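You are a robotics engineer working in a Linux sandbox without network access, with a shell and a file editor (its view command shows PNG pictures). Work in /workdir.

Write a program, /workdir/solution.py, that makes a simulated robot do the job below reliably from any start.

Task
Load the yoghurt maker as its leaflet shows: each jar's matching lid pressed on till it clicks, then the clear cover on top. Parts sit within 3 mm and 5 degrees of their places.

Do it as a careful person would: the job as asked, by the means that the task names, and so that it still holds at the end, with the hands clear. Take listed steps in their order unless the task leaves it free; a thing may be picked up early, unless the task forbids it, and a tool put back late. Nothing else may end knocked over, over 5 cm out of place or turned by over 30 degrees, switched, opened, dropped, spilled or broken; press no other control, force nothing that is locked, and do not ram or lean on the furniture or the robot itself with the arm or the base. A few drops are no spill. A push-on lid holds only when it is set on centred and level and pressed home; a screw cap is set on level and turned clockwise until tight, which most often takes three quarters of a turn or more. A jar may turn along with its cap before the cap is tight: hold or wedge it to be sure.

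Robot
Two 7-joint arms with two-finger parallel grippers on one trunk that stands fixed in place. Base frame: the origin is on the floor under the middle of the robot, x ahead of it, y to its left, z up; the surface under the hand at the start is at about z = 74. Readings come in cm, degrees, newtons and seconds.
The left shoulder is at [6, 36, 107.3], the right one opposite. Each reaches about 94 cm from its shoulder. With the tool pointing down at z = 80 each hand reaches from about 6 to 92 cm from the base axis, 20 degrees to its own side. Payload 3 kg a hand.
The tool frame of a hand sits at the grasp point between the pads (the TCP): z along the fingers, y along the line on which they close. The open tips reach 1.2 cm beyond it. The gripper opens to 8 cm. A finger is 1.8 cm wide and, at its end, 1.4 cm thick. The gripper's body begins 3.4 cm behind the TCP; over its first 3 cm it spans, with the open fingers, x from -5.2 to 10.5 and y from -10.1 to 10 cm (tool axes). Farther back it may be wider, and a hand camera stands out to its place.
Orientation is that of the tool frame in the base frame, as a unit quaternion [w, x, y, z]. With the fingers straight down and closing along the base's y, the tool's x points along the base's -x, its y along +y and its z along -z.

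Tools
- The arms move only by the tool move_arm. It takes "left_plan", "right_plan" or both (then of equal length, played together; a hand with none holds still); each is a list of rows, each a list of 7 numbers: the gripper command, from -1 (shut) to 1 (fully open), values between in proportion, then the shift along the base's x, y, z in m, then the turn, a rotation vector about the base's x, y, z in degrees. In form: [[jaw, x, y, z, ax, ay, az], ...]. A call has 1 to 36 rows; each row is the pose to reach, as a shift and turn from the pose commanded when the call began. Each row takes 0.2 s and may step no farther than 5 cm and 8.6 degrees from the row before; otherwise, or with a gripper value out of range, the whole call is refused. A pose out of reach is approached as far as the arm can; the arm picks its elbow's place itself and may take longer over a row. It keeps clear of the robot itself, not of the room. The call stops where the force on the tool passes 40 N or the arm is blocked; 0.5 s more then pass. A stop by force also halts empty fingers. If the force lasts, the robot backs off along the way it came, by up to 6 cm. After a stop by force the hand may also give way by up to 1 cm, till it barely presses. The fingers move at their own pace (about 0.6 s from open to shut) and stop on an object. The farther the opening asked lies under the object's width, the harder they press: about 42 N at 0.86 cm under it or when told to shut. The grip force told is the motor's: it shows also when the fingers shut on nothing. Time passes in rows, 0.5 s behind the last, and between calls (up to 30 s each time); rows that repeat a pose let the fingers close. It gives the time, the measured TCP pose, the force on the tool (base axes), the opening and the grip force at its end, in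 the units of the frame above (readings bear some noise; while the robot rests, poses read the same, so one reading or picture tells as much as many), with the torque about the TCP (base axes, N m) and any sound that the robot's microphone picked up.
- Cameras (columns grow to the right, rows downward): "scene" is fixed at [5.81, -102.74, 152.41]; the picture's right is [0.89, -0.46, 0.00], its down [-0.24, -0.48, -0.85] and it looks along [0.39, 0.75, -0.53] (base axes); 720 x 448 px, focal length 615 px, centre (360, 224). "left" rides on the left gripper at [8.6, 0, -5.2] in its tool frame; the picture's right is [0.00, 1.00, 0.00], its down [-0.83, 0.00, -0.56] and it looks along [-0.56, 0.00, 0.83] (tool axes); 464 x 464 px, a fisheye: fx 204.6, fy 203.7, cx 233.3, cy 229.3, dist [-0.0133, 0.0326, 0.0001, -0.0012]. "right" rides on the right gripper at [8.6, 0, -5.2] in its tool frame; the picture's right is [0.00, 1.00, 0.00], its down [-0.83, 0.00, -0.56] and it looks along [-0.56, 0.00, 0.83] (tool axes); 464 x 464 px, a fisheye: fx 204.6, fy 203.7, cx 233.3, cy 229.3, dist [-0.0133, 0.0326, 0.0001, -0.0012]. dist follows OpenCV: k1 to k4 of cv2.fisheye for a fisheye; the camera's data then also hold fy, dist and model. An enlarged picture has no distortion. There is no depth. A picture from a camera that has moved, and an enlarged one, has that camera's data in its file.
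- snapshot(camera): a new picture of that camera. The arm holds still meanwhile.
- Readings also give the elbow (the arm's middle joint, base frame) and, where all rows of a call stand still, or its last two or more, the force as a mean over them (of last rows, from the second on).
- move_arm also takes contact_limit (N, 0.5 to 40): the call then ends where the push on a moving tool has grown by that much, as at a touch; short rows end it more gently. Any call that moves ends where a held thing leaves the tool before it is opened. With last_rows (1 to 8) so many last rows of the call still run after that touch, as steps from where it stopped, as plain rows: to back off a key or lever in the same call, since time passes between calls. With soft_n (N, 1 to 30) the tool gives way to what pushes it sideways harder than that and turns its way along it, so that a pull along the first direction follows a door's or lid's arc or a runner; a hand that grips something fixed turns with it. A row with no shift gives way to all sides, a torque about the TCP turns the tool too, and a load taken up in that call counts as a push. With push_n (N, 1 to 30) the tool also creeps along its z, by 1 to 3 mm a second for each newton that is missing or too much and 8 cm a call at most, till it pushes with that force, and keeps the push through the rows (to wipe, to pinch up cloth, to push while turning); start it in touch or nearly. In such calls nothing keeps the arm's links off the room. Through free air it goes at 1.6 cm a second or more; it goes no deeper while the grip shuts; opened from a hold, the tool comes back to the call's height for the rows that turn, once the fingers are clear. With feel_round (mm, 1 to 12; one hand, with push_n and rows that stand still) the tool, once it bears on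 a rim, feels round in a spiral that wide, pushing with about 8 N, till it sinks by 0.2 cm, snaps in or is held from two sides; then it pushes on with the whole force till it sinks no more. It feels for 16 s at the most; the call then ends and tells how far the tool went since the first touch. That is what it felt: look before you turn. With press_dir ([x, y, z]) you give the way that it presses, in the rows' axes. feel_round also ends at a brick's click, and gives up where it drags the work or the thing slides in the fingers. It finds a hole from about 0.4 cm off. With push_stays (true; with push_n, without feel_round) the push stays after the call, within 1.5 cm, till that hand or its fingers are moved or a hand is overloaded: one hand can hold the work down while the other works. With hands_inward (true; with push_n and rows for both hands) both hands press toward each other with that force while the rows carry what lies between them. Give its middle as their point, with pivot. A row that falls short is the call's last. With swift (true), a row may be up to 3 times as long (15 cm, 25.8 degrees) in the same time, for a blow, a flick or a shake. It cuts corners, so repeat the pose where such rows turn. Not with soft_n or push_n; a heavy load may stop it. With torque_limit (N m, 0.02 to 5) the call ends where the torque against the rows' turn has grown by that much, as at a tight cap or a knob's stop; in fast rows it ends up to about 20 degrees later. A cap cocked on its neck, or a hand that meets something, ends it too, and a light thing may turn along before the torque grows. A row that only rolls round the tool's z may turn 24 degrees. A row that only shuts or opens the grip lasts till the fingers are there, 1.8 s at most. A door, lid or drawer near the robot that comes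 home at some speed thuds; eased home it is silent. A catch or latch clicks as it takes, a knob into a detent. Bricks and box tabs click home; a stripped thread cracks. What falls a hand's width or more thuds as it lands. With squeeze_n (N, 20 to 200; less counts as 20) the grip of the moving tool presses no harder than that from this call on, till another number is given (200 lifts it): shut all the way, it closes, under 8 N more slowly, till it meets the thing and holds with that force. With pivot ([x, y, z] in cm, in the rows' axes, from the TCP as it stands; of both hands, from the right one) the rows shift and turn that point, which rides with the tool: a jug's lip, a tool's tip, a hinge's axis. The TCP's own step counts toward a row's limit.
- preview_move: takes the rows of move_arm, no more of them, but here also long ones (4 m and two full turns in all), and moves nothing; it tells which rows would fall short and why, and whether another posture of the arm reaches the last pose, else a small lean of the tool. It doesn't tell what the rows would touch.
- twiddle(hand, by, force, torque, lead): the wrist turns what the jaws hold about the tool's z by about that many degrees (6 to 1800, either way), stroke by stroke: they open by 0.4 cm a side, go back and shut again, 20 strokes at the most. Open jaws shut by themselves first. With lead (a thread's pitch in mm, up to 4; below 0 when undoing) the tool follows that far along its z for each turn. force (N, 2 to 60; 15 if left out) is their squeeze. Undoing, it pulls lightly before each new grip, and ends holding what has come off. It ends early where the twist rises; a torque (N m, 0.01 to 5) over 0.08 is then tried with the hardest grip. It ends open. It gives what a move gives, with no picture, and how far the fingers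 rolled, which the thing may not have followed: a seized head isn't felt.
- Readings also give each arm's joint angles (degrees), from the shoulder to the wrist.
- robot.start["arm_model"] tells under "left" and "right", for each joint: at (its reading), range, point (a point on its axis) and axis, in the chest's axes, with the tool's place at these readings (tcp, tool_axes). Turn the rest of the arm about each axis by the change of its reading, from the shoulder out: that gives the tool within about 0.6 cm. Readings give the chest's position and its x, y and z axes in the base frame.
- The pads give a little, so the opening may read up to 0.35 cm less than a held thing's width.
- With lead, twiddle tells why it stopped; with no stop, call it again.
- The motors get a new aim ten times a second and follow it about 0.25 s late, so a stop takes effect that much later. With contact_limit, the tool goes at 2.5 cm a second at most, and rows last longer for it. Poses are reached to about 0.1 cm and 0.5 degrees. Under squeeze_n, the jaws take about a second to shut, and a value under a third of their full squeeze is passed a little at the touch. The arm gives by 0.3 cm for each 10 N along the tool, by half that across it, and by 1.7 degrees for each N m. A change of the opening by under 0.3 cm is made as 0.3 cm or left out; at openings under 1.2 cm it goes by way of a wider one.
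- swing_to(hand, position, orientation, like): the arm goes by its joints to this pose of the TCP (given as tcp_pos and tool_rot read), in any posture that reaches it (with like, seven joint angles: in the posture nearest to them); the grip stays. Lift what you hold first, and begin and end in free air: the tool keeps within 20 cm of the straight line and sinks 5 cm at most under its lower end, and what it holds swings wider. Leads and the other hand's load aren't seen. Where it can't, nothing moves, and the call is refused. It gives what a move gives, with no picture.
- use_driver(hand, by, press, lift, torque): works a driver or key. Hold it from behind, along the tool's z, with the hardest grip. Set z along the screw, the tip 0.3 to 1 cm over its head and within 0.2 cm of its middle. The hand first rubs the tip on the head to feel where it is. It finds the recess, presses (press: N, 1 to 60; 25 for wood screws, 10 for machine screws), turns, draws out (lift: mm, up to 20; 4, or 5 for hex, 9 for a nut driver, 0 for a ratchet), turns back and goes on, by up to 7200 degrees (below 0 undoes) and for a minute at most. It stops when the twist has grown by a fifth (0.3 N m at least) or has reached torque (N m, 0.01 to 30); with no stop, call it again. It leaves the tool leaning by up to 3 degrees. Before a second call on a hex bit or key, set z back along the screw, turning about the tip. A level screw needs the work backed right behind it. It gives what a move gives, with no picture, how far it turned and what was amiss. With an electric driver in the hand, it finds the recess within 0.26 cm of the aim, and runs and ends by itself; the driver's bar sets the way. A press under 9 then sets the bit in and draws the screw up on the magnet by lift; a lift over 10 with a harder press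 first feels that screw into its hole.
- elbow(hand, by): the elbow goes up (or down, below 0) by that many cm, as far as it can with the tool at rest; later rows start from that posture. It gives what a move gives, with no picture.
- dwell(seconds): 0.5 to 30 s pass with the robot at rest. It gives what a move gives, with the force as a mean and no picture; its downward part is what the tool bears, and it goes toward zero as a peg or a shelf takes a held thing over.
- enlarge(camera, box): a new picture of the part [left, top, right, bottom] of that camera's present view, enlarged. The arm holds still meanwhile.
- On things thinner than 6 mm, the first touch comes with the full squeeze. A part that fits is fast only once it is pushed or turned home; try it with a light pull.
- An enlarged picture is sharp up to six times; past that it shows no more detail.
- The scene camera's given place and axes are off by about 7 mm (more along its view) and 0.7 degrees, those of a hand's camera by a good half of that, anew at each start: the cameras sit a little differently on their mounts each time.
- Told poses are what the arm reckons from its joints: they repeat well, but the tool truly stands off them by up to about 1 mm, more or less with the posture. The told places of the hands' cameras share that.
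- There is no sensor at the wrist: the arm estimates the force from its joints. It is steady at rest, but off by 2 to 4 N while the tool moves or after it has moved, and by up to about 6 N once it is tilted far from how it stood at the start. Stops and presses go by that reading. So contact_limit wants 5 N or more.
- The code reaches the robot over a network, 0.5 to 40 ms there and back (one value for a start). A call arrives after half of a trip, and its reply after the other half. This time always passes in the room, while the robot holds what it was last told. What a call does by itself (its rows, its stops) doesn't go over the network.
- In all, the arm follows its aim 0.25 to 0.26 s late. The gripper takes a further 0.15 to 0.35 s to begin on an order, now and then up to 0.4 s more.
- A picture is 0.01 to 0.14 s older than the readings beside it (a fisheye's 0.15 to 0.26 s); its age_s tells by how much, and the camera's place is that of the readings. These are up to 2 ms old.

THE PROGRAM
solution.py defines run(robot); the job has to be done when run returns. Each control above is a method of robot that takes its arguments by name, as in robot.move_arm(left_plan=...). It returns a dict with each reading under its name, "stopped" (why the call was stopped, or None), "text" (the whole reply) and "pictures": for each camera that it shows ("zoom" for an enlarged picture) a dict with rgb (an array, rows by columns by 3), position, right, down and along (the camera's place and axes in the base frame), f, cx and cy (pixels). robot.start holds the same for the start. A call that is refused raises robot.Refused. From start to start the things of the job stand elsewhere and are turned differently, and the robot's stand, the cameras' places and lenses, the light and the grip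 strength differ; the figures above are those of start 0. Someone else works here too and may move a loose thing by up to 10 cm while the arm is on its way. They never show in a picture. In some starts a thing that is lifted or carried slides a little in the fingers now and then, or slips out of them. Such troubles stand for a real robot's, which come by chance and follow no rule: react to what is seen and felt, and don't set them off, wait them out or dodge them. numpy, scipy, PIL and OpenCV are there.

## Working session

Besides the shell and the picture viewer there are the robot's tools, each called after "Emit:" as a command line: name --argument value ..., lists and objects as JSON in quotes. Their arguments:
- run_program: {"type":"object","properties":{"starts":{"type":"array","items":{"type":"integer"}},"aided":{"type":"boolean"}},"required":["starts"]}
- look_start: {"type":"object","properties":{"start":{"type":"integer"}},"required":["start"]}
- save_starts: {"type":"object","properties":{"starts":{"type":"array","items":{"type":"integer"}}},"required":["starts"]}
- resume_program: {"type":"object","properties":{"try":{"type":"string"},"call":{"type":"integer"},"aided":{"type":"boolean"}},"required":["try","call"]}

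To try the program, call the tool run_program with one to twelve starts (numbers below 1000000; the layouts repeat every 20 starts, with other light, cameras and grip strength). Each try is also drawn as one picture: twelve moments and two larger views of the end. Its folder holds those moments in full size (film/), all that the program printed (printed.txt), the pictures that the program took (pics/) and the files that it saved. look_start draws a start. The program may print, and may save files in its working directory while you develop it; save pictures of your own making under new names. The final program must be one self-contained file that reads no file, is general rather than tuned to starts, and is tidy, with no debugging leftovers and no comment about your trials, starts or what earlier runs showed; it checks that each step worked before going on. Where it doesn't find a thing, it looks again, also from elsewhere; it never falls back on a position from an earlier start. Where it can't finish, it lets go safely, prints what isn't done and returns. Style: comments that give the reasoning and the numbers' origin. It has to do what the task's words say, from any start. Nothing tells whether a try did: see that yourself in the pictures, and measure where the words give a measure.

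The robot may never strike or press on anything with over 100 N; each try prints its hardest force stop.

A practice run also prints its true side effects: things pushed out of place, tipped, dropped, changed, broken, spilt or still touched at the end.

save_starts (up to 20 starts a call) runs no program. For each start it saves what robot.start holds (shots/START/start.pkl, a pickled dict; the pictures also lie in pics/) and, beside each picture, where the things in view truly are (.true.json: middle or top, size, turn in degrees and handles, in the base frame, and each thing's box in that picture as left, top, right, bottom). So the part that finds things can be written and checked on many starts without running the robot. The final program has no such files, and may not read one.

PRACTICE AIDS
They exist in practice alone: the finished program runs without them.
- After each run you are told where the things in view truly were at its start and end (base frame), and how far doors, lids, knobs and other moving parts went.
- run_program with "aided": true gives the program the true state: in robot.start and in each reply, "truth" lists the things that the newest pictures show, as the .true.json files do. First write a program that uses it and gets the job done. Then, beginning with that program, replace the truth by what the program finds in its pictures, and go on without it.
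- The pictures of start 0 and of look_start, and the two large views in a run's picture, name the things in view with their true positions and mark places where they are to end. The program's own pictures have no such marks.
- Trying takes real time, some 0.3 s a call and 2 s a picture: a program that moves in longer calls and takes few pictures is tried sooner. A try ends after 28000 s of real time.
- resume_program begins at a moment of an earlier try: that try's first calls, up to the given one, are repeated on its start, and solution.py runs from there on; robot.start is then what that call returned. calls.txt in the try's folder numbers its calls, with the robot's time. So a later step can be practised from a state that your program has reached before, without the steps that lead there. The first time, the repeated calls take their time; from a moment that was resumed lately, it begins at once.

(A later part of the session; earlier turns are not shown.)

View /workdir/dev/a.png

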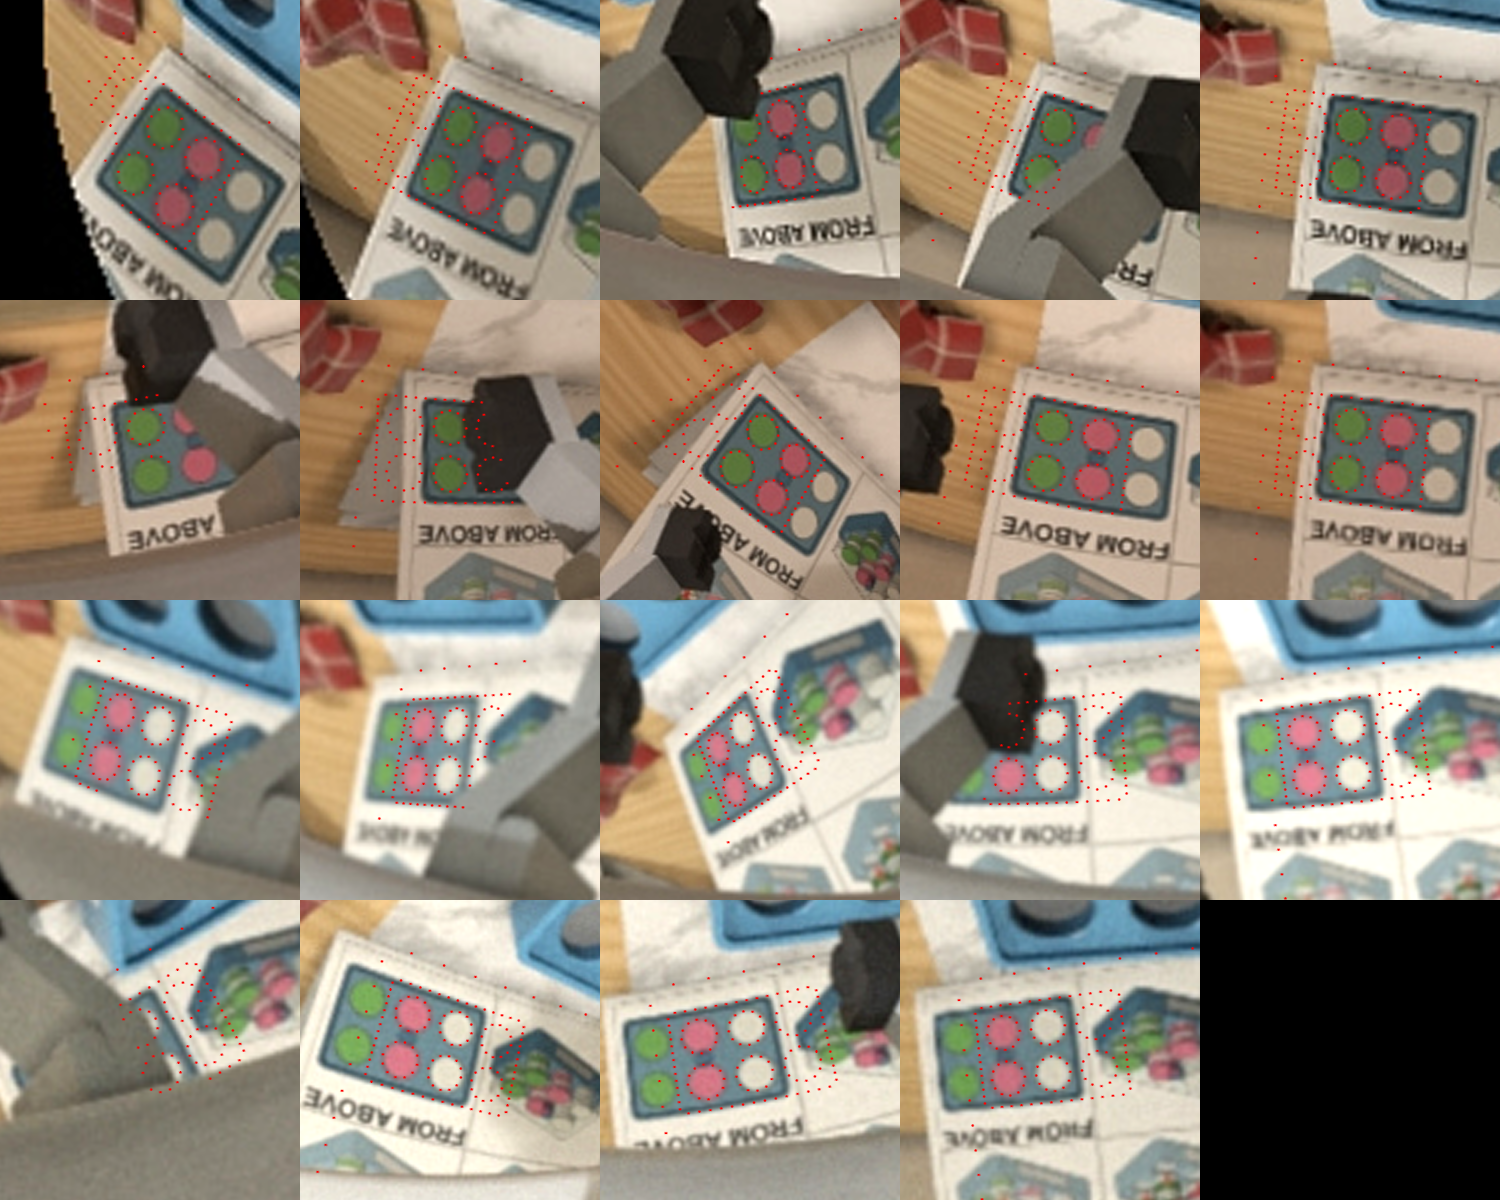

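```bash
cd /workdir && ls runs/020_start217 ; tail -c 600 runs/020_start217/printed.txt; head -c 900 runs/020_start217/calls.txt; echo; grep "green lid" runs/020_start217/log.txt | awk '{c=substr($1,2)+0; if (c<430 || c>472) print}' | grep -v take_stock | cut -c1-190
```

```text
cal.pkl
calls.txt
film
film.png
log.txt
pics
pics.pkl
printed.txt
solution.py
c473 Looking again: the green lid doesn't go home
c632 Done: six jars, six clicked lids and the cover.
1 0.2 s preview_move
2 3.9 s move_arm
3 3.9 s preview_move
4 5.8 s move_arm
5 5.8 s snapshot
6 5.8 s preview_move
7 7.7 s move_arm
8 7.7 s snapshot
9 7.7 s preview_move
10 10.2 s move_arm
11 10.2 s snapshot
12 11.4 s swing_to
13 11.4 s preview_move
14 13.9 s move_arm
15 13.9 s snapshot
16 13.9 s preview_move
17 16.2 s move_arm
18 16.2 s snapshot
19 16.2 s preview_move
20 18.9 s move_arm
21 18.9 s preview_move
22 22.4 s move_arm
23 22.4 s snapshot
24 22.4 s preview_move
25 24.4 s move_arm
26 24.4 s snapshot
27 24.4 s preview_move
28 26.9 s move_arm
29 26.9 s snapshot
30 26.9 s preview_move
31 29.4 s move_arm
32 29.4 s snapshot
33 29.4 s preview_move
34 31.5 s move_arm
35 31.5 s snapshot
36 31.7 s preview_move
37 36.6 s move_arm
38 37.9 s swing_to
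39 37.9 s preview_move
40 41.6 s move_arm
41 41.6 s enlarge
42 41.6 s preview_move
43 45.4 s move_arm
44 45.4 s enlarge
45 45.4 s preview_move
4
c244 p60 t343 confirmed <carry left green lid [55.7  10.03 76.7 ] [-10.  -0.   0.] -> [75.76 12.63 84.05] [-20.  -0.   0.] c0.5>
c250 p62 t348   standing <green lid [55.68 10.05 75.2 ] lean 0.0 yaw 0.0 s0.70>
c250 p62 t348 look_closely <green lid [55.68 10.05 75.2 ] lean 0.0 yaw 0.0 s0.70>
c251 p62 t348 confirmed <carry left green lid [55.68 10.05 76.7 ] [-10.  -0.   0.] -> [75.76 12.63 84.05] [-20.  -0.   0.] c0.5>
c255 p63 t356   standing <green lid [55.59 10.   75.2 ] lean 0.0 yaw 0.0 s0.67>
c257 p63 t360 take <hold <green lid [ 0.01 -0.    1.52] lean 179.8 yaw 170.1 s0.70> gap 5.52 F33.5>
c260 p64 t364 measure None <green lid [-0.03 -0.04  1.6 ] lean 179.6 yaw 170.1 s0.64> <green lid [75.78 12.66 87.56] lean 0.8 yaw -10.2 s0.64> 5.52
c261 p65 t364 aim <green lid [75.65 12.66 82.55] lean 0.0 yaw 0.0 s0.00>
c265 p65 t373 lower None <green lid [75.7  12.59 82.54] lean 0.9 yaw -10.2 s0.64> [75.68 12.64 84.14] 5.52
c268 p66 t375   standing <green lid [75.67 12.63 82.55] lean 0.0 yaw 0.0 s0.69>
c269 p66 t375 confirmed <carry left green lid [75.65 12.66 84.05] [-20.  -0.   0.] -> [75.65 12.66 84.05] [-20.  -0.   0.] c0.5>
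c271 p67 t376   standing <green lid [75.66 12.63 82.55] lean 0.0 yaw 0.0 s0.69>
c399 p94 t552 confirmed <carry right green lid [ 65.78 -22.15  76.25] [-88. -12.  -4.] -> [68.39 11.18 84.19] [50. 10. -0.] c2.5>
c405 p96 t557   standing <green lid [ 65.76 -21.74  74.  ] lean 0.0 yaw -78.9 s0.42>
c405 p96 t557 look_closely <green lid [ 65.8  -21.96  76.15] lean 157.9 yaw -79.0 s0.68>
c408 p96 t557 confirmed <carry right green lid [ 65.84 -22.31  76.54] [-87.   8.  -4.] -> [ 58.85 -15.23  77.82] [-90. -60.   0.] c35.9>
c412 p97 t566   standing <green lid [ 65.75 -21.88  76.15] lean 157.9 yaw -79.0 s0.67>
c414 p97 t570 take <hold <green lid [0.42 0.   0.35] lean 29.7 yaw 168.9 s0.68> gap 5.52 F33.1>
c417 p98 t575 measure None <green lid [ 0.43 -0.    0.33] lean 29.2 yaw 168.8 s0.61> <green lid [ 58.89 -14.74  89.38] lean 91.0 yaw -5.8 s0.61> 5.52
c421 p98 t585 lower None <green lid [ 58.8  -14.79  78.01] lean 90.8 yaw -4.0 s0.61> [ 58.81 -15.29  77.8 ] 5.52
c429 p98 t598 confirmed <carry left green lid [ 58.79 -12.98  78.34] [ 82. -39. -13.] -> [68.11 10.84 84.31] [50. 50.  0.] c15.2>
c473 p112 t689 PRINT Looking again: the green lid doesn't go home
c566 p134 t811 confirmed <carry right green lid [ 59.29 -15.25  77.69] [-87. -52.  -0.] -> [68.54 11.13 84.35] [-10.  35.  -0.] c6.8>
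c572 p136 t824   standing <green lid [ 59.08 -14.05  75.2 ] lean 0.0 yaw -13.6 s0.12>
c572 p136 t824 look_closely <green lid [ 59.23 -13.37  77.85] lean 89.4 yaw -1.1 s0.70>
c573 p136 t824 confirmed <carry right green lid [ 59.3  -15.17  77.82] [-88. -54.  -0.] -> [68.54 11.13 84.35] [-10.  35.  -0.] c7.1>
c577 p137 t833   standing <green lid [ 59.23 -13.32  77.85] lean 89.4 yaw -1.1 s0.62>
c579 p137 t836 take <hold <green lid [ 1.03 -0.    1.5 ] lean 145.2 yaw 168.1 s0.70> gap 5.49 F32.8>
c582 p138 t844 measure None <green lid [ 0.97 -0.1   1.64] lean 144.5 yaw 168.0 s0.62> <green lid [68.63 11.03 87.35] lean 1.0 yaw -0.4 s0.62> 5.49
c583 p139 t844 aim <green lid [68.49 11.06 82.55] lean 0.0 yaw 0.0 s0.00>
c587 p139 t852 lower None <green lid [68.65 11.09 82.58] lean 1.1 yaw -0.3 s0.62> [68.54 11.2  84.48] 5.46
c590 p140 t855   standing <green lid [68.61 11.13 82.55] lean 0.0 yaw 0.0 s0.57>
c591 p140 t855 confirmed <carry right green lid [68.62 11.02 84.25] [-20.  15.   0.] -> [68.62 11.02 84.25] [-20.  15.   0.] c1.8>
c593 p141 t857   standing <green lid [68.48 11.16 82.55] lean 0.0 yaw 0.0 s0.62>
```

```bash
cd /workdir && grep "  elbow" runs/020*/log.txt | cut -c10-150 | head -40; grep "untwist left" runs/020_start216/log.txt | cut -c1-150;  grep "confirmed" runs/020_start216/log.txt | cut -c1-150 | tail -22
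```

```text
start200/log.txt:c49 p13 t50   elbow move_arm [0.61, 45.90, 138.01] [ 38. -31. -34. 132. -17.  76.  13.] [ 48.  38. 115.]
start203/log.txt:c47 p13 t48   elbow move_arm [0.39, 43.91, 138.51] [ 31. -29. -28. 132. -14.  74.  10.] [ 48.  38. 115.]
start203/log.txt:c337 p87 t570   elbow move_arm [0.19, 42.52, 138.81] [ 26. -28. -24. 132. -12.  74.   7.] [ 48.  38. 115.]
start206/log.txt:c50 p13 t55   elbow move_arm [0.22, 42.81, 138.69] [ 27. -28. -25. 132. -12.  74.   7.] [ 48.  38. 115.]
start209/log.txt:c49 p13 t50   elbow move_arm [0.70, 45.49, 138.10] [ 36. -30. -33. 131. -16.  76.  12.] [ 48.  38. 115.]
start210/log.txt:c48 p13 t51   elbow move_arm [0.50, 44.49, 138.39] [ 33. -29. -30. 131. -15.  75.  10.] [ 48.  38. 115.]
start212/log.txt:c48 p13 t50   elbow move_arm [0.30, 43.99, 138.39] [ 31. -29. -28. 132. -14.  74.   9.] [ 48.  38. 115.]
start215/log.txt:c48 p13 t50   elbow move_arm [0.19, 42.90, 138.68] [ 27. -28. -25. 132. -12.  74.   8.] [ 48.  38. 115.]
start216/log.txt:c420 p94 t593   elbow move_arm [6.71, 59.21, 130.29] [-105.   52.  125.  132.  -40.   86.   33.] [ 48.  35. 113.]
start217/log.txt:c49 p13 t52   elbow move_arm [0.49, 44.29, 138.39] [ 32. -29. -29. 132. -14.  75.  10.] [ 48.  38. 115.]
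start217/log.txt:c224 p55 t312   elbow move_arm [27.81, 42.91, 130.59] [-14.  30. -11. 103.   7.  48.  -7.] [66. 62. 90.]
c49 p13 t52   untwist left [ 20. -27. -20. 132.  -9.  73.   6.] [ -2. -25.  -1. 132.   0.  73.  -2.] [ 0.03  0.   -0.01]
c89 p22 t120   untwist left [ 15.  18.  18. 121.  -8.  42.   8.] [ 32.  17.   0. 121.  -0.  42.   2.] [ 0.01  0.01 -0.01]
c326 p74 t460   untwist left [ 45.  12.  23. 132.  -8.  37.  14.] [ 66.  11.   2. 132.  -1.  36.   8.] [-0.01 -0.01 -0.01]
c390 p88 t549   untwist left [ 32.  64.  66.  83. -60.  72.   4.] [ 32.  64.  66.  83. -60.  72.   4.] [0. 0. 0.]
c421 p94 t598   untwist left [-105.   52.  125.  132.  -40.   86.   33.] [  1. -25.   0. 135.   1.  70.  -2.] [ 0.05 -0.05  0.01]
c195 p46 t274 confirmed <carry left white jar [37.5 35.5 79.4] [ 0. -5.  0.] -> [47.36 12.74 81.65] [-40.  -5.   0.] c3.4>
c202 p48 t279 confirmed <carry left white jar [37.52 35.58 79.4 ] [ 0. -5.  0.] -> [47.36 12.74 81.65] [-40.  -5.   0.] c3.4>
c222 p52 t314 confirmed <carry right white lid [27.55 19.39 76.7 ] [70. -0.  0.] -> [54.89 12.81 84.05] [40. -0.  0.] c0.4>
c230 p54 t322 confirmed <carry right white lid [27.57 19.46 76.7 ] [70. -0.  0.] -> [54.89 12.81 84.05] [40. -0.  0.] c0.4>
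c248 p58 t350 confirmed <carry right white lid [54.92 12.83 84.05] [40. -0.  0.] -> [54.92 12.83 84.05] [40. -0.  0.] c0.5>
c255 p59 t361 confirmed <carry right green lid [34.64 -0.71 76.7 ] [30. -0.  0.] -> [54.89 -2.17 84.05] [30. -0.  0.] c0.5>
c262 p61 t366 confirmed <carry right green lid [34.67 -0.67 76.7 ] [30. -0.  0.] -> [54.89 -2.17 84.05] [30. -0.  0.] c0.5>
c280 p65 t393 confirmed <carry right green lid [54.9  -2.25 84.05] [30. -0.  0.] -> [54.9  -2.25 84.05] [30. -0.  0.] c0.5>
c287 p66 t404 confirmed <carry right pink lid [27.47  0.32 76.7 ] [60. -0.  0.] -> [54.91  5.25 84.05] [40. -0.  0.] c0.4>
c294 p68 t409 confirmed <carry right pink lid [27.43  0.39 76.7 ] [60. -0.  0.] -> [54.91  5.25 84.05] [40. -0.  0.] c0.4>
c312 p72 t436 confirmed <carry right pink lid [54.9   5.25 84.05] [40. -0.  0.] -> [54.9   5.25 84.05] [40. -0.  0.] c0.5>
c322 p73 t453 confirmed <carry left white lid [30.56 -9.07 76.7 ] [-60.  -0.   0.] -> [47.42 12.76 84.05] [-30.  -0.   0.] c0.4>
c330 p75 t461 confirmed <carry left white lid [30.56 -9.06 76.7 ] [-60.  -0.   0.] -> [47.42 12.76 84.05] [-30.  -0.   0.] c0.4>
c348 p79 t489 confirmed <carry left white lid [47.37 12.86 84.05] [-30.  -0.   0.] -> [47.37 12.86 84.05] [-30.  -0.   0.] c0.5>
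c355 p80 t499 confirmed <carry left pink lid [ 34.62 -17.68  76.7 ] [-30.  -0.   0.] -> [47.36  5.36 84.05] [-40.  -0.   0.] c0.5>
c362 p82 t505 confirmed <carry left pink lid [ 34.63 -17.64  76.7 ] [-30.  -0.   0.] -> [47.36  5.36 84.05] [-40.  -0.   0.] c0.5>
c380 p86 t532 confirmed <carry left pink lid [47.39  5.33 84.05] [-40.  -0.   0.] -> [47.39  5.33 84.05] [-40.  -0.   0.] c0.5>
c387 p87 t542 confirmed <carry left green lid [ 28.73 -33.63  75.5 ] [-100.   -0.    0.] -> [47.38 -2.17 84.05] [-40.  -0.   0.] c1.1>
c394 p89 t550 confirmed <carry left green lid [ 28.58 -34.04  76.4 ] [-110.   -3.    0.] -> [47.49 -2.26 84.24] [-40.  15.  -0.] c1.2>
c412 p93 t579 confirmed <carry left green lid [47.37 -2.2  84.05] [-40.  -0.   0.] -> [47.37 -2.2  84.05] [-40.  -0.   0.] c0.5>
c473 p108 t649 confirmed <carry right cover [ 51.09 -20.92  82.2 ] [30. -0.  0.] -> [51.13  5.29 86.25] [30. -0.  0.] c0.0>
c480 p110 t657 confirmed <carry right cover [ 51.11 -20.92  82.2 ] [30. -0.  0.] -> [51.13  5.29 86.25] [30. -0.  0.] c0.0>
```

```bash
cd /workdir && ls && wc -l src/*.py && cat src/10_head.py src/20_view.py src/30_maker.py
```

```text
dev
pics
runs
shots
solution.py
src
start0
  118 src/10_head.py
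  108 src/20_view.py
  141 src/30_maker.py
  133 src/40_outline.py
   43 src/45_solids.py
  196 src/50_search.py
  204 src/60_arm.py
  172 src/70_plan.py
  147 src/80_handle.py
  333 src/90_job.py
 1595 total
"""Load the yoghurt maker as its leaflet shows: jars, then lids, then the cover.

Lengths are in cm, angles in degrees, forces in newtons, all in the base frame.
"""
from collections import Counter
from contextlib import suppress
from dataclasses import dataclass, replace
from itertools import product

import cv2
import numpy as np
from scipy.optimize import least_squares
from scipy.spatial.transform import Rotation

UP = np.array([0.0, 0.0, 1.0])
OVER = np.diag([1.0, -1.0, -1.0])       # turns a thing upside down
HANDS = ("left", "right")
COLOURS = ("white", "pink", "green")

# Sizes of the parts, measured in close-ups from calibrated hand cameras.
TABLE_Z = 74.0                  # given with the task
BOARD, BOARD_HALF = 1.2, (38.5, 17.0)   # the parts stand on this board
MAKER_HALF = (12.0, 8.3)        # the label is on the maker's -y wall
MAKER_H = 4.7                   # top of the rim, which surrounds the cover
WELL_PITCH, WELL_R = 7.5, 2.69
WELL_FLOOR, WELL_LIP = 2.2, 3.85    # the lip is where the well's chamfer ends
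RIM, RIM_BEVEL = 0.7, 0.05
DECK = 4.0                      # the cover stands on this
JAR_R, JAR_H, YOGHURT_H = 2.6, 6.2, 4.4
LID_R, LID_H = 2.8, 1.3
LID_SEAT = 5.1                  # a clicked lid's lower edge over the jar's foot
COVER_HALF, COVER_H = (11.2, 7.5), 5.5
COVER_WALL, COVER_ROUND = 0.25, 0.6
KNOB_R, KNOB_TOP = 1.4, 7.8
# The leaflet's frame lies in its sheet, in the middle of the half-size "from above" drawing.
SHEET_MIDDLE, SHEET_HALF = (-13.7, 8.65), (21.0, 15.25)
SHEET_SLOPE, DRAWING_Z = 58.5, 6.0
MIDDLE = {"jar": JAR_H / 2, "lid": LID_H / 2, "cover": 7.1, "knob": 7.1}    # the cover's is in its knob
WIDTH = {"jar": 2 * JAR_R, "lid": 2 * LID_R, "cover": 2 * KNOB_R}

CAMERA = (8.6, 0.0, -5.2)       # a hand camera's place in the tool's frame, as given


# ---------------------------------------------------------------- geometry

def unit(v):
    return v / np.maximum(np.linalg.norm(v, axis=-1, keepdims=True), 1e-9)


def turn(rotvec):
    return Rotation.from_rotvec(rotvec, degrees=True).as_matrix()


def about_z(angle):
    return turn(angle * UP)


def heading(v):
    return float(np.degrees(np.arctan2(v[1], v[0])))


def wrap(angle, period=360.0):
    return (angle + period / 2) % period - period / 2


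def angle_between(a, b):
    return float(np.degrees(np.arccos(np.clip(unit(a) @ unit(b), -1, 1))))


def upright_to(axis):
    """The smallest rotation that takes the vertical to this axis."""
    side = np.cross(UP, axis)
    if np.linalg.norm(side) < 1e-6:
        side = np.array([1.0, 0.0, 0.0])
    return turn(unit(side) * angle_between(UP, axis))


def grid(*ranges):
    return np.stack(np.meshgrid(*ranges, indexing="ij"), -1).reshape(-1, len(ranges))


@dataclass(eq=False)
class Thing:
    """A part. Its frame has the origin in the middle of its underside and z upward."""
    kind: str                   # jar, lid, cover, maker or leaflet
    pos: np.ndarray
    rot: np.ndarray
    colour: str = ""
    score: float = 0.0          # how well its outline matched the pictures

    @property
    def axis(self):
        return self.rot[:, 2]

    @property
    def lean(self):
        return angle_between(self.axis, UP)

    @property
    def middle(self):
        return self.pos + MIDDLE.get(self.kind, 0.0) * self.axis

    @property
    def name(self):
        return f"{self.colour} {self.kind}".strip()

    def at(self, local):
        return self.pos + np.asarray(local, float) @ self.rot.T

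    def local(self, points):
        return (points - self.pos) @ self.rot

    def carry(self, other):
        """`other`, given in this thing's frame, in the frame that this thing is given in."""
        return replace(other, pos=self.at(other.pos), rot=self.rot @ other.rot)

    def inverse(self):
        return replace(self, pos=-self.pos @ self.rot, rot=self.rot.T)

# ---------------------------------------------------------------- pictures

def lookup(image, uv):
    """Bilinear samples at any array of pixel places; zero outside the picture."""
    flat = np.ascontiguousarray(uv, np.float32).reshape(-1, 2)
    width = 1024                # cv2.remap takes no side longer than 32767
    padded = np.vstack([flat, np.zeros((-len(flat) % width + width, 2), np.float32)])
    out = cv2.remap(image, padded.reshape(-1, width, 2), None, cv2.INTER_LINEAR)
    return out.reshape(len(padded), -1)[:len(flat)].reshape(uv.shape[:-1] + image.shape[2:])


class Calibration:
    """A camera's errors. All its views share these arrays, so filling them in mends them all."""

    def __init__(self):
        self.mount = np.zeros(6)    # shift and rotation vector, in the camera's own axes
        self.cast = np.zeros(2)     # the tint in which it shows grey


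class View:
    """A picture with its camera and, for a hand's camera, the tool's axes and opening."""

    def __init__(self, picture, calibration, tool=None, gap=8.0):
        self.pic, self.tool, self.gap = picture, tool, gap
        self.mount, self.cast = calibration.mount, calibration.cast
        self.rgb = picture["rgb"].astype(np.float32)
        self.fisheye = picture.get("model") == "fisheye"
        self.told_axes = np.array([picture[k] for k in ("right", "down", "along")], float).T
        self._fields = {}

    def camera(self, mount=None):
        mount = self.mount if mount is None else mount
        return (np.asarray(self.pic["position"]) + self.told_axes @ mount[:3],
                self.told_axes @ turn(mount[3:]))

    @property
    def eye(self):
        return self.camera()[0]

    def project(self, points, mount=None):
        eye, axes = self.camera(mount)
        v = (points - eye.astype(points.dtype)) @ axes.astype(points.dtype)
        x, y, z = v[..., 0], v[..., 1], v[..., 2]
        if self.fisheye:
            r = np.sqrt(x * x + y * y) + 1e-6
            t = np.arctan2(r, z)
            k, t2 = [float(c) for c in self.pic["dist"]], t * t
            s = t * (1 + t2 * (k[0] + t2 * (k[1] + t2 * (k[2] + t2 * k[3])))) / r
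        else:
            s = 1 / np.maximum(z, 1e-3)
        f = self.pic["f"]
        return np.stack([self.pic["cx"] + f * s * x,
                         self.pic["cy"] + self.pic.get("fy", f) * s * y], -1)

    def sees(self, points, margin=3):
        """Which points are in the picture and not behind the hand itself."""
        uv = self.project(points)
        size = np.array(self.rgb.shape[1::-1])
        ok = (uv > margin).all(-1) & (uv < size - 1 - margin).all(-1)
        if self.fisheye:        # the lit circle ends at the picture's sides
            ok &= np.linalg.norm(uv - size / 2, axis=-1) < size[0] / 2 - 4 - margin
        if self.tool is not None:
            # Where the ray crosses the fingers' plane: are the body or a finger there?
            ray = (points - self.eye.astype(points.dtype)) @ self.tool.astype(points.dtype)
            scale = CAMERA[0] / np.maximum(-ray[..., 0], 1e-3)
            y, z = np.abs(ray[..., 1]) * scale - self.gap / 2, ray[..., 2] * scale + CAMERA[2]
            ok &= ~((scale < 1) & ((z < -2.4) | ((z < 1.8) & (y > -0.15) & (y < 2.6))))
        return ok

    def pixels_per_cm(self, point):
        return self.pic["f"] / np.linalg.norm(point - self.eye)

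    def blueness(self):
        """Blue against red: 0.3 to 0.4 on the maker, about 0 on grey, less on wood.

        A ratio, so the hand's shadow doesn't change it."""
        if "blue" not in self._fields:
            rgb = cv2.GaussianBlur(self.rgb, (0, 0), 0.8) + 4
            self._fields["blue"] = (rgb[..., 2] - rgb[..., 0]) / (rgb[..., 2] + rgb[..., 0])
        return self._fields["blue"]

    def tint(self, points):
        """log(red / green) and log(blue / green) at these points; zero for grey."""
        if "log" not in self._fields:
            self._fields["log"] = np.log(cv2.GaussianBlur(self.rgb, (0, 0), 1.0) + 3)
        log = lookup(self._fields["log"], self.project(points))
        return log[..., ::2] - log[..., 1:2] - self.cast

    def edges(self, blur=0):
        """Edge field: strength (0 to about 1) times (cos, sin) of twice the gradient's angle.

        Doubling the angle makes it blind to which side is the brighter one, and
        lets clutter that crosses an outline at random average out to zero."""
        if 0 not in self._fields:
            log = np.log(cv2.GaussianBlur(self.rgb, (0, 0), 0.7 if self.fisheye else 1.2) + 10)
            grey = log.mean(-1, keepdims=True)
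            image = grey + 2.5 * (log - grey)       # shadows change grey, not hue
            gx, gy = (cv2.Sobel(image, cv2.CV_32F, i, 1 - i, scale=1 / 8) for i in (1, 0))
            field = np.stack([(gx * gx - gy * gy).mean(-1), 2 * (gx * gy).mean(-1)], -1)
            # Measured against their surroundings, faint edges count like strong ones,
            # down to the grain of about 0.012 per pixel.
            around = cv2.GaussianBlur(np.linalg.norm(field, axis=-1), (0, 0), 2.0)
            self._fields[0] = field / (2 * (around[..., None] + 0.012 ** 2))
        if blur not in self._fields:
            self._fields[blur] = cv2.GaussianBlur(self._fields[0], (0, 0), blur)
        return self._fields[blur]


# ---------------------------------------------------------------- the maker

WELLS = grid(np.array([-1, 0, 1]) * WELL_PITCH, np.array([-0.5, 0.5]) * WELL_PITCH)


def well_floor(maker, well):
    return maker.at([*WELLS[well], WELL_FLOOR])


def find_maker(views):
    """Match a blue slab with six holes to the pictures laid flat at the deck's height."""
    step, z = 0.5, TABLE_Z + BOARD + DECK
    xs, ys = np.arange(10, 110, step), np.arange(-75, 75, step)
    plane = grid(xs, ys, [z]).reshape(len(xs), len(ys), 3)
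    blue = sum(np.clip((lookup(v.blueness(), v.project(plane)) - 0.08) / 0.12, 0, 1) * v.sees(plane)
               for v in views) / np.maximum(sum(1.0 * v.sees(plane) for v in views), 1)
    span = np.arange(-16, 16.1, step)
    best = (-1.0, None, None)
    for yaw in np.arange(-180, 0, 3.0):
        xy = grid(span, span) @ about_z(yaw)[:2, :2]
        shape = (np.abs(xy) < MAKER_HALF).all(1)
        shape &= np.linalg.norm(xy[:, None] - WELLS, axis=-1).min(1) > WELL_R - 0.4
        match = cv2.matchTemplate(blue.astype(np.float32), shape.reshape(len(span), -1).astype(np.float32),
                                  cv2.TM_CCOEFF) / (shape.sum() * (1 - shape.mean()))
        i, j = np.unravel_index(match.argmax(), match.shape)
        if match[i, j] > best[0]:
            best = (float(match[i, j]), np.array([xs[i] + 16, ys[j] + 16, TABLE_Z + BOARD]), yaw)
    # A perfect match gives 1; the leaflet's drawings of the maker give under 0.2.
    return Thing("maker", best[1], about_z(best[2]), score=best[0]) if best[0] > 0.25 else None


def maker_outline(eye, open_wells):
    """Points where blue borders on something else as seen from `eye` (maker's frame),
    and the level direction toward the blue side at each."""
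    points, inward = [], []
    a = np.linspace(0, 2 * np.pi, 40, endpoint=False)
    radial = np.stack([np.cos(a), np.sin(a), 0 * a], -1)
    # A well's metal floor shows where the floor's circle and the lip's circle overlap.
    for well in open_wells:
        for z, other in ((WELL_FLOOR, WELL_LIP), (WELL_LIP, WELL_FLOOR)):
            p = [*WELLS[well], z] + WELL_R * radial
            through = eye + (p - eye) * (other - eye[2]) / (z - eye[2])
            clear = np.linalg.norm(through[:, :2] - WELLS[well], axis=1) < WELL_R - 0.1
            points.append(p[clear])
            inward.append(radial[clear])
    # The rim's outer edge counts where its wall is turned away from the camera.
    for k, sign in grid([0, 1], [-1, 1]):
        out = sign * np.eye(3)[k]
        if eye @ out < MAKER_HALF[k] - 0.5:
            along = np.arange(2 - MAKER_HALF[1 - k], MAKER_HALF[1 - k] - 1.9, 0.5)
            points.append(out * (MAKER_HALF[k] - RIM_BEVEL) + MAKER_H * UP + along[:, None] * np.eye(3)[1 - k])
            inward.append(np.tile(-out, (len(along), 1)))
    return np.vstack(points), np.vstack(inward)


def blue_edges(view, maker, open_wells, reach, parts):
    """Search across the maker's outline, `reach` cm each way, for the step to blue."""
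    local, inward = maker_outline(maker.local(view.eye), open_wells)
    world = maker.at(local)
    reach = max(2.0, reach * view.pixels_per_cm(maker.pos))
    keep = view.sees(world, margin=reach + 2) & ~hidden(parts, view.eye, world)
    local, inward, world = local[keep], inward[keep], world[keep]
    uv = view.project(world)
    tangent = unit(view.project(maker.at(local + 0.01 * np.cross(inward, UP))) - uv)
    normal = tangent[:, ::-1] * [1, -1]
    normal *= np.sign(((view.project(maker.at(local + 0.01 * inward)) - uv) * normal).sum(1))[:, None]
    steps = np.arange(-reach - 1, reach + 1.01, 0.25)
    rays = uv[:, None] + steps[:, None] * normal[:, None]
    blue = lookup(view.blueness(), rays)
    rise = blue[:, 8:] - blue[:, :-8]
    # The ratio's step lies toward the darker side, so take the colour's own
    # steepest change within 1.5 pixels of it.
    colour = lookup(view.rgb, rays)
    change = np.linalg.norm(colour[:, 8:] - colour[:, :-8], axis=-1)
    near = np.abs(np.arange(rise.shape[1]) - rise.argmax(1)[:, None]) <= 6
    found = uv + steps[4:-4][(change * near).argmax(1)][:, None] * normal
    strong = rise.max(1) > 0.04
    return local[strong], found[strong], normal[strong], len(local)


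# How far an edge is sought in each round of a fit.
NEARBY = (0.4, 0.2, 0.12)
FROM_AFAR = (1.2, 0.8, 0.5, 0.3, 0.15, 0.12)


def fit_maker(maker, views, open_wells=range(6), parts=(), mounts=(), reaches=NEARBY):
    """Refine the maker's place and yaw. Given `mounts`, also solve for these camera
    errors and for the maker's height. The score is the share of the outline that fits."""
    start = maker

    def moved(x):
        return replace(start, pos=start.pos + x[:3] * [1, 1, bool(mounts)], rot=about_z(x[3]) @ start.rot)

    def mount_of(view, x):
        for i, mount in enumerate(mounts):
            if mount is view.mount:
                return x[4 + 6 * i:10 + 6 * i]
        return view.mount

    def misfit(x):
        guess = moved(x)
        return np.concatenate([((v.project(guess.at(p), mount_of(v, x)) - uv) * n).sum(1)
                               / v.pixels_per_cm(start.pos) for v, (p, uv, n, _) in zip(views, seen)])

    def residual(x):
        # Edges scatter by 0.03 cm, but their errors go together within a picture,
        # so the priors (mounts: 0.4 cm and 0.4 degrees as told) are weighted up.
        e = misfit(x) / scale
        height = (moved(x).pos[2] - TABLE_Z - BOARD) / 0.02 if mounts else x[2]
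        prior = [x[:2] / 2, [height, x[3] / (0.2 if reaches is NEARBY else 5)], x[4:] / 0.15]
        return np.concatenate([np.sign(e) * np.sqrt(np.log1p(e * e))] + prior)

    x = np.concatenate([np.zeros(4)] + list(mounts))
    for reach in reaches:
        scale = max(0.04, reach / 4)
        seen = [blue_edges(v, maker, open_wells, reach, parts) for v in views]
        x = least_squares(residual, x, max_nfev=12).x
        maker = moved(x)
        for i, mount in enumerate(mounts):
            mount[:] = x[4 + 6 * i:10 + 6 * i]
    return replace(maker, score=(np.abs(misfit(x)) < 0.08).sum() / max(30, sum(s[3] for s in seen)))


def face_label(maker, views):
    """Turn the maker's frame so that the pale label is on its -y wall; None if neither
    long wall was seen."""
    vote = 0.0
    for sign in (-1, 1):
        wall = maker.at(grid(np.arange(-4, 4.1), [sign * MAKER_HALF[1]], [1.8, 2.4, 3.0]))
        for view in views:
            facing = unit(view.eye - wall.mean(0)) @ (sign * maker.rot[:, 1])
            if facing > 0.15 and view.sees(wall).all():
                rim = maker.at(grid(np.arange(-4, 4.1), [sign * (MAKER_HALF[1] - 0.35)], [MAKER_H]))
                drop = np.median(lookup(view.blueness(), view.project(rim))) - np.median(
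                    lookup(view.blueness(), view.project(wall)))
                vote += -sign * facing * np.clip(drop - 0.15, -0.15, 0.15)   # the label drops it by 0.3
    if abs(vote) < 0.02:
        return None
    return maker if vote > 0 else replace(maker, rot=about_z(180) @ maker.rot)
```

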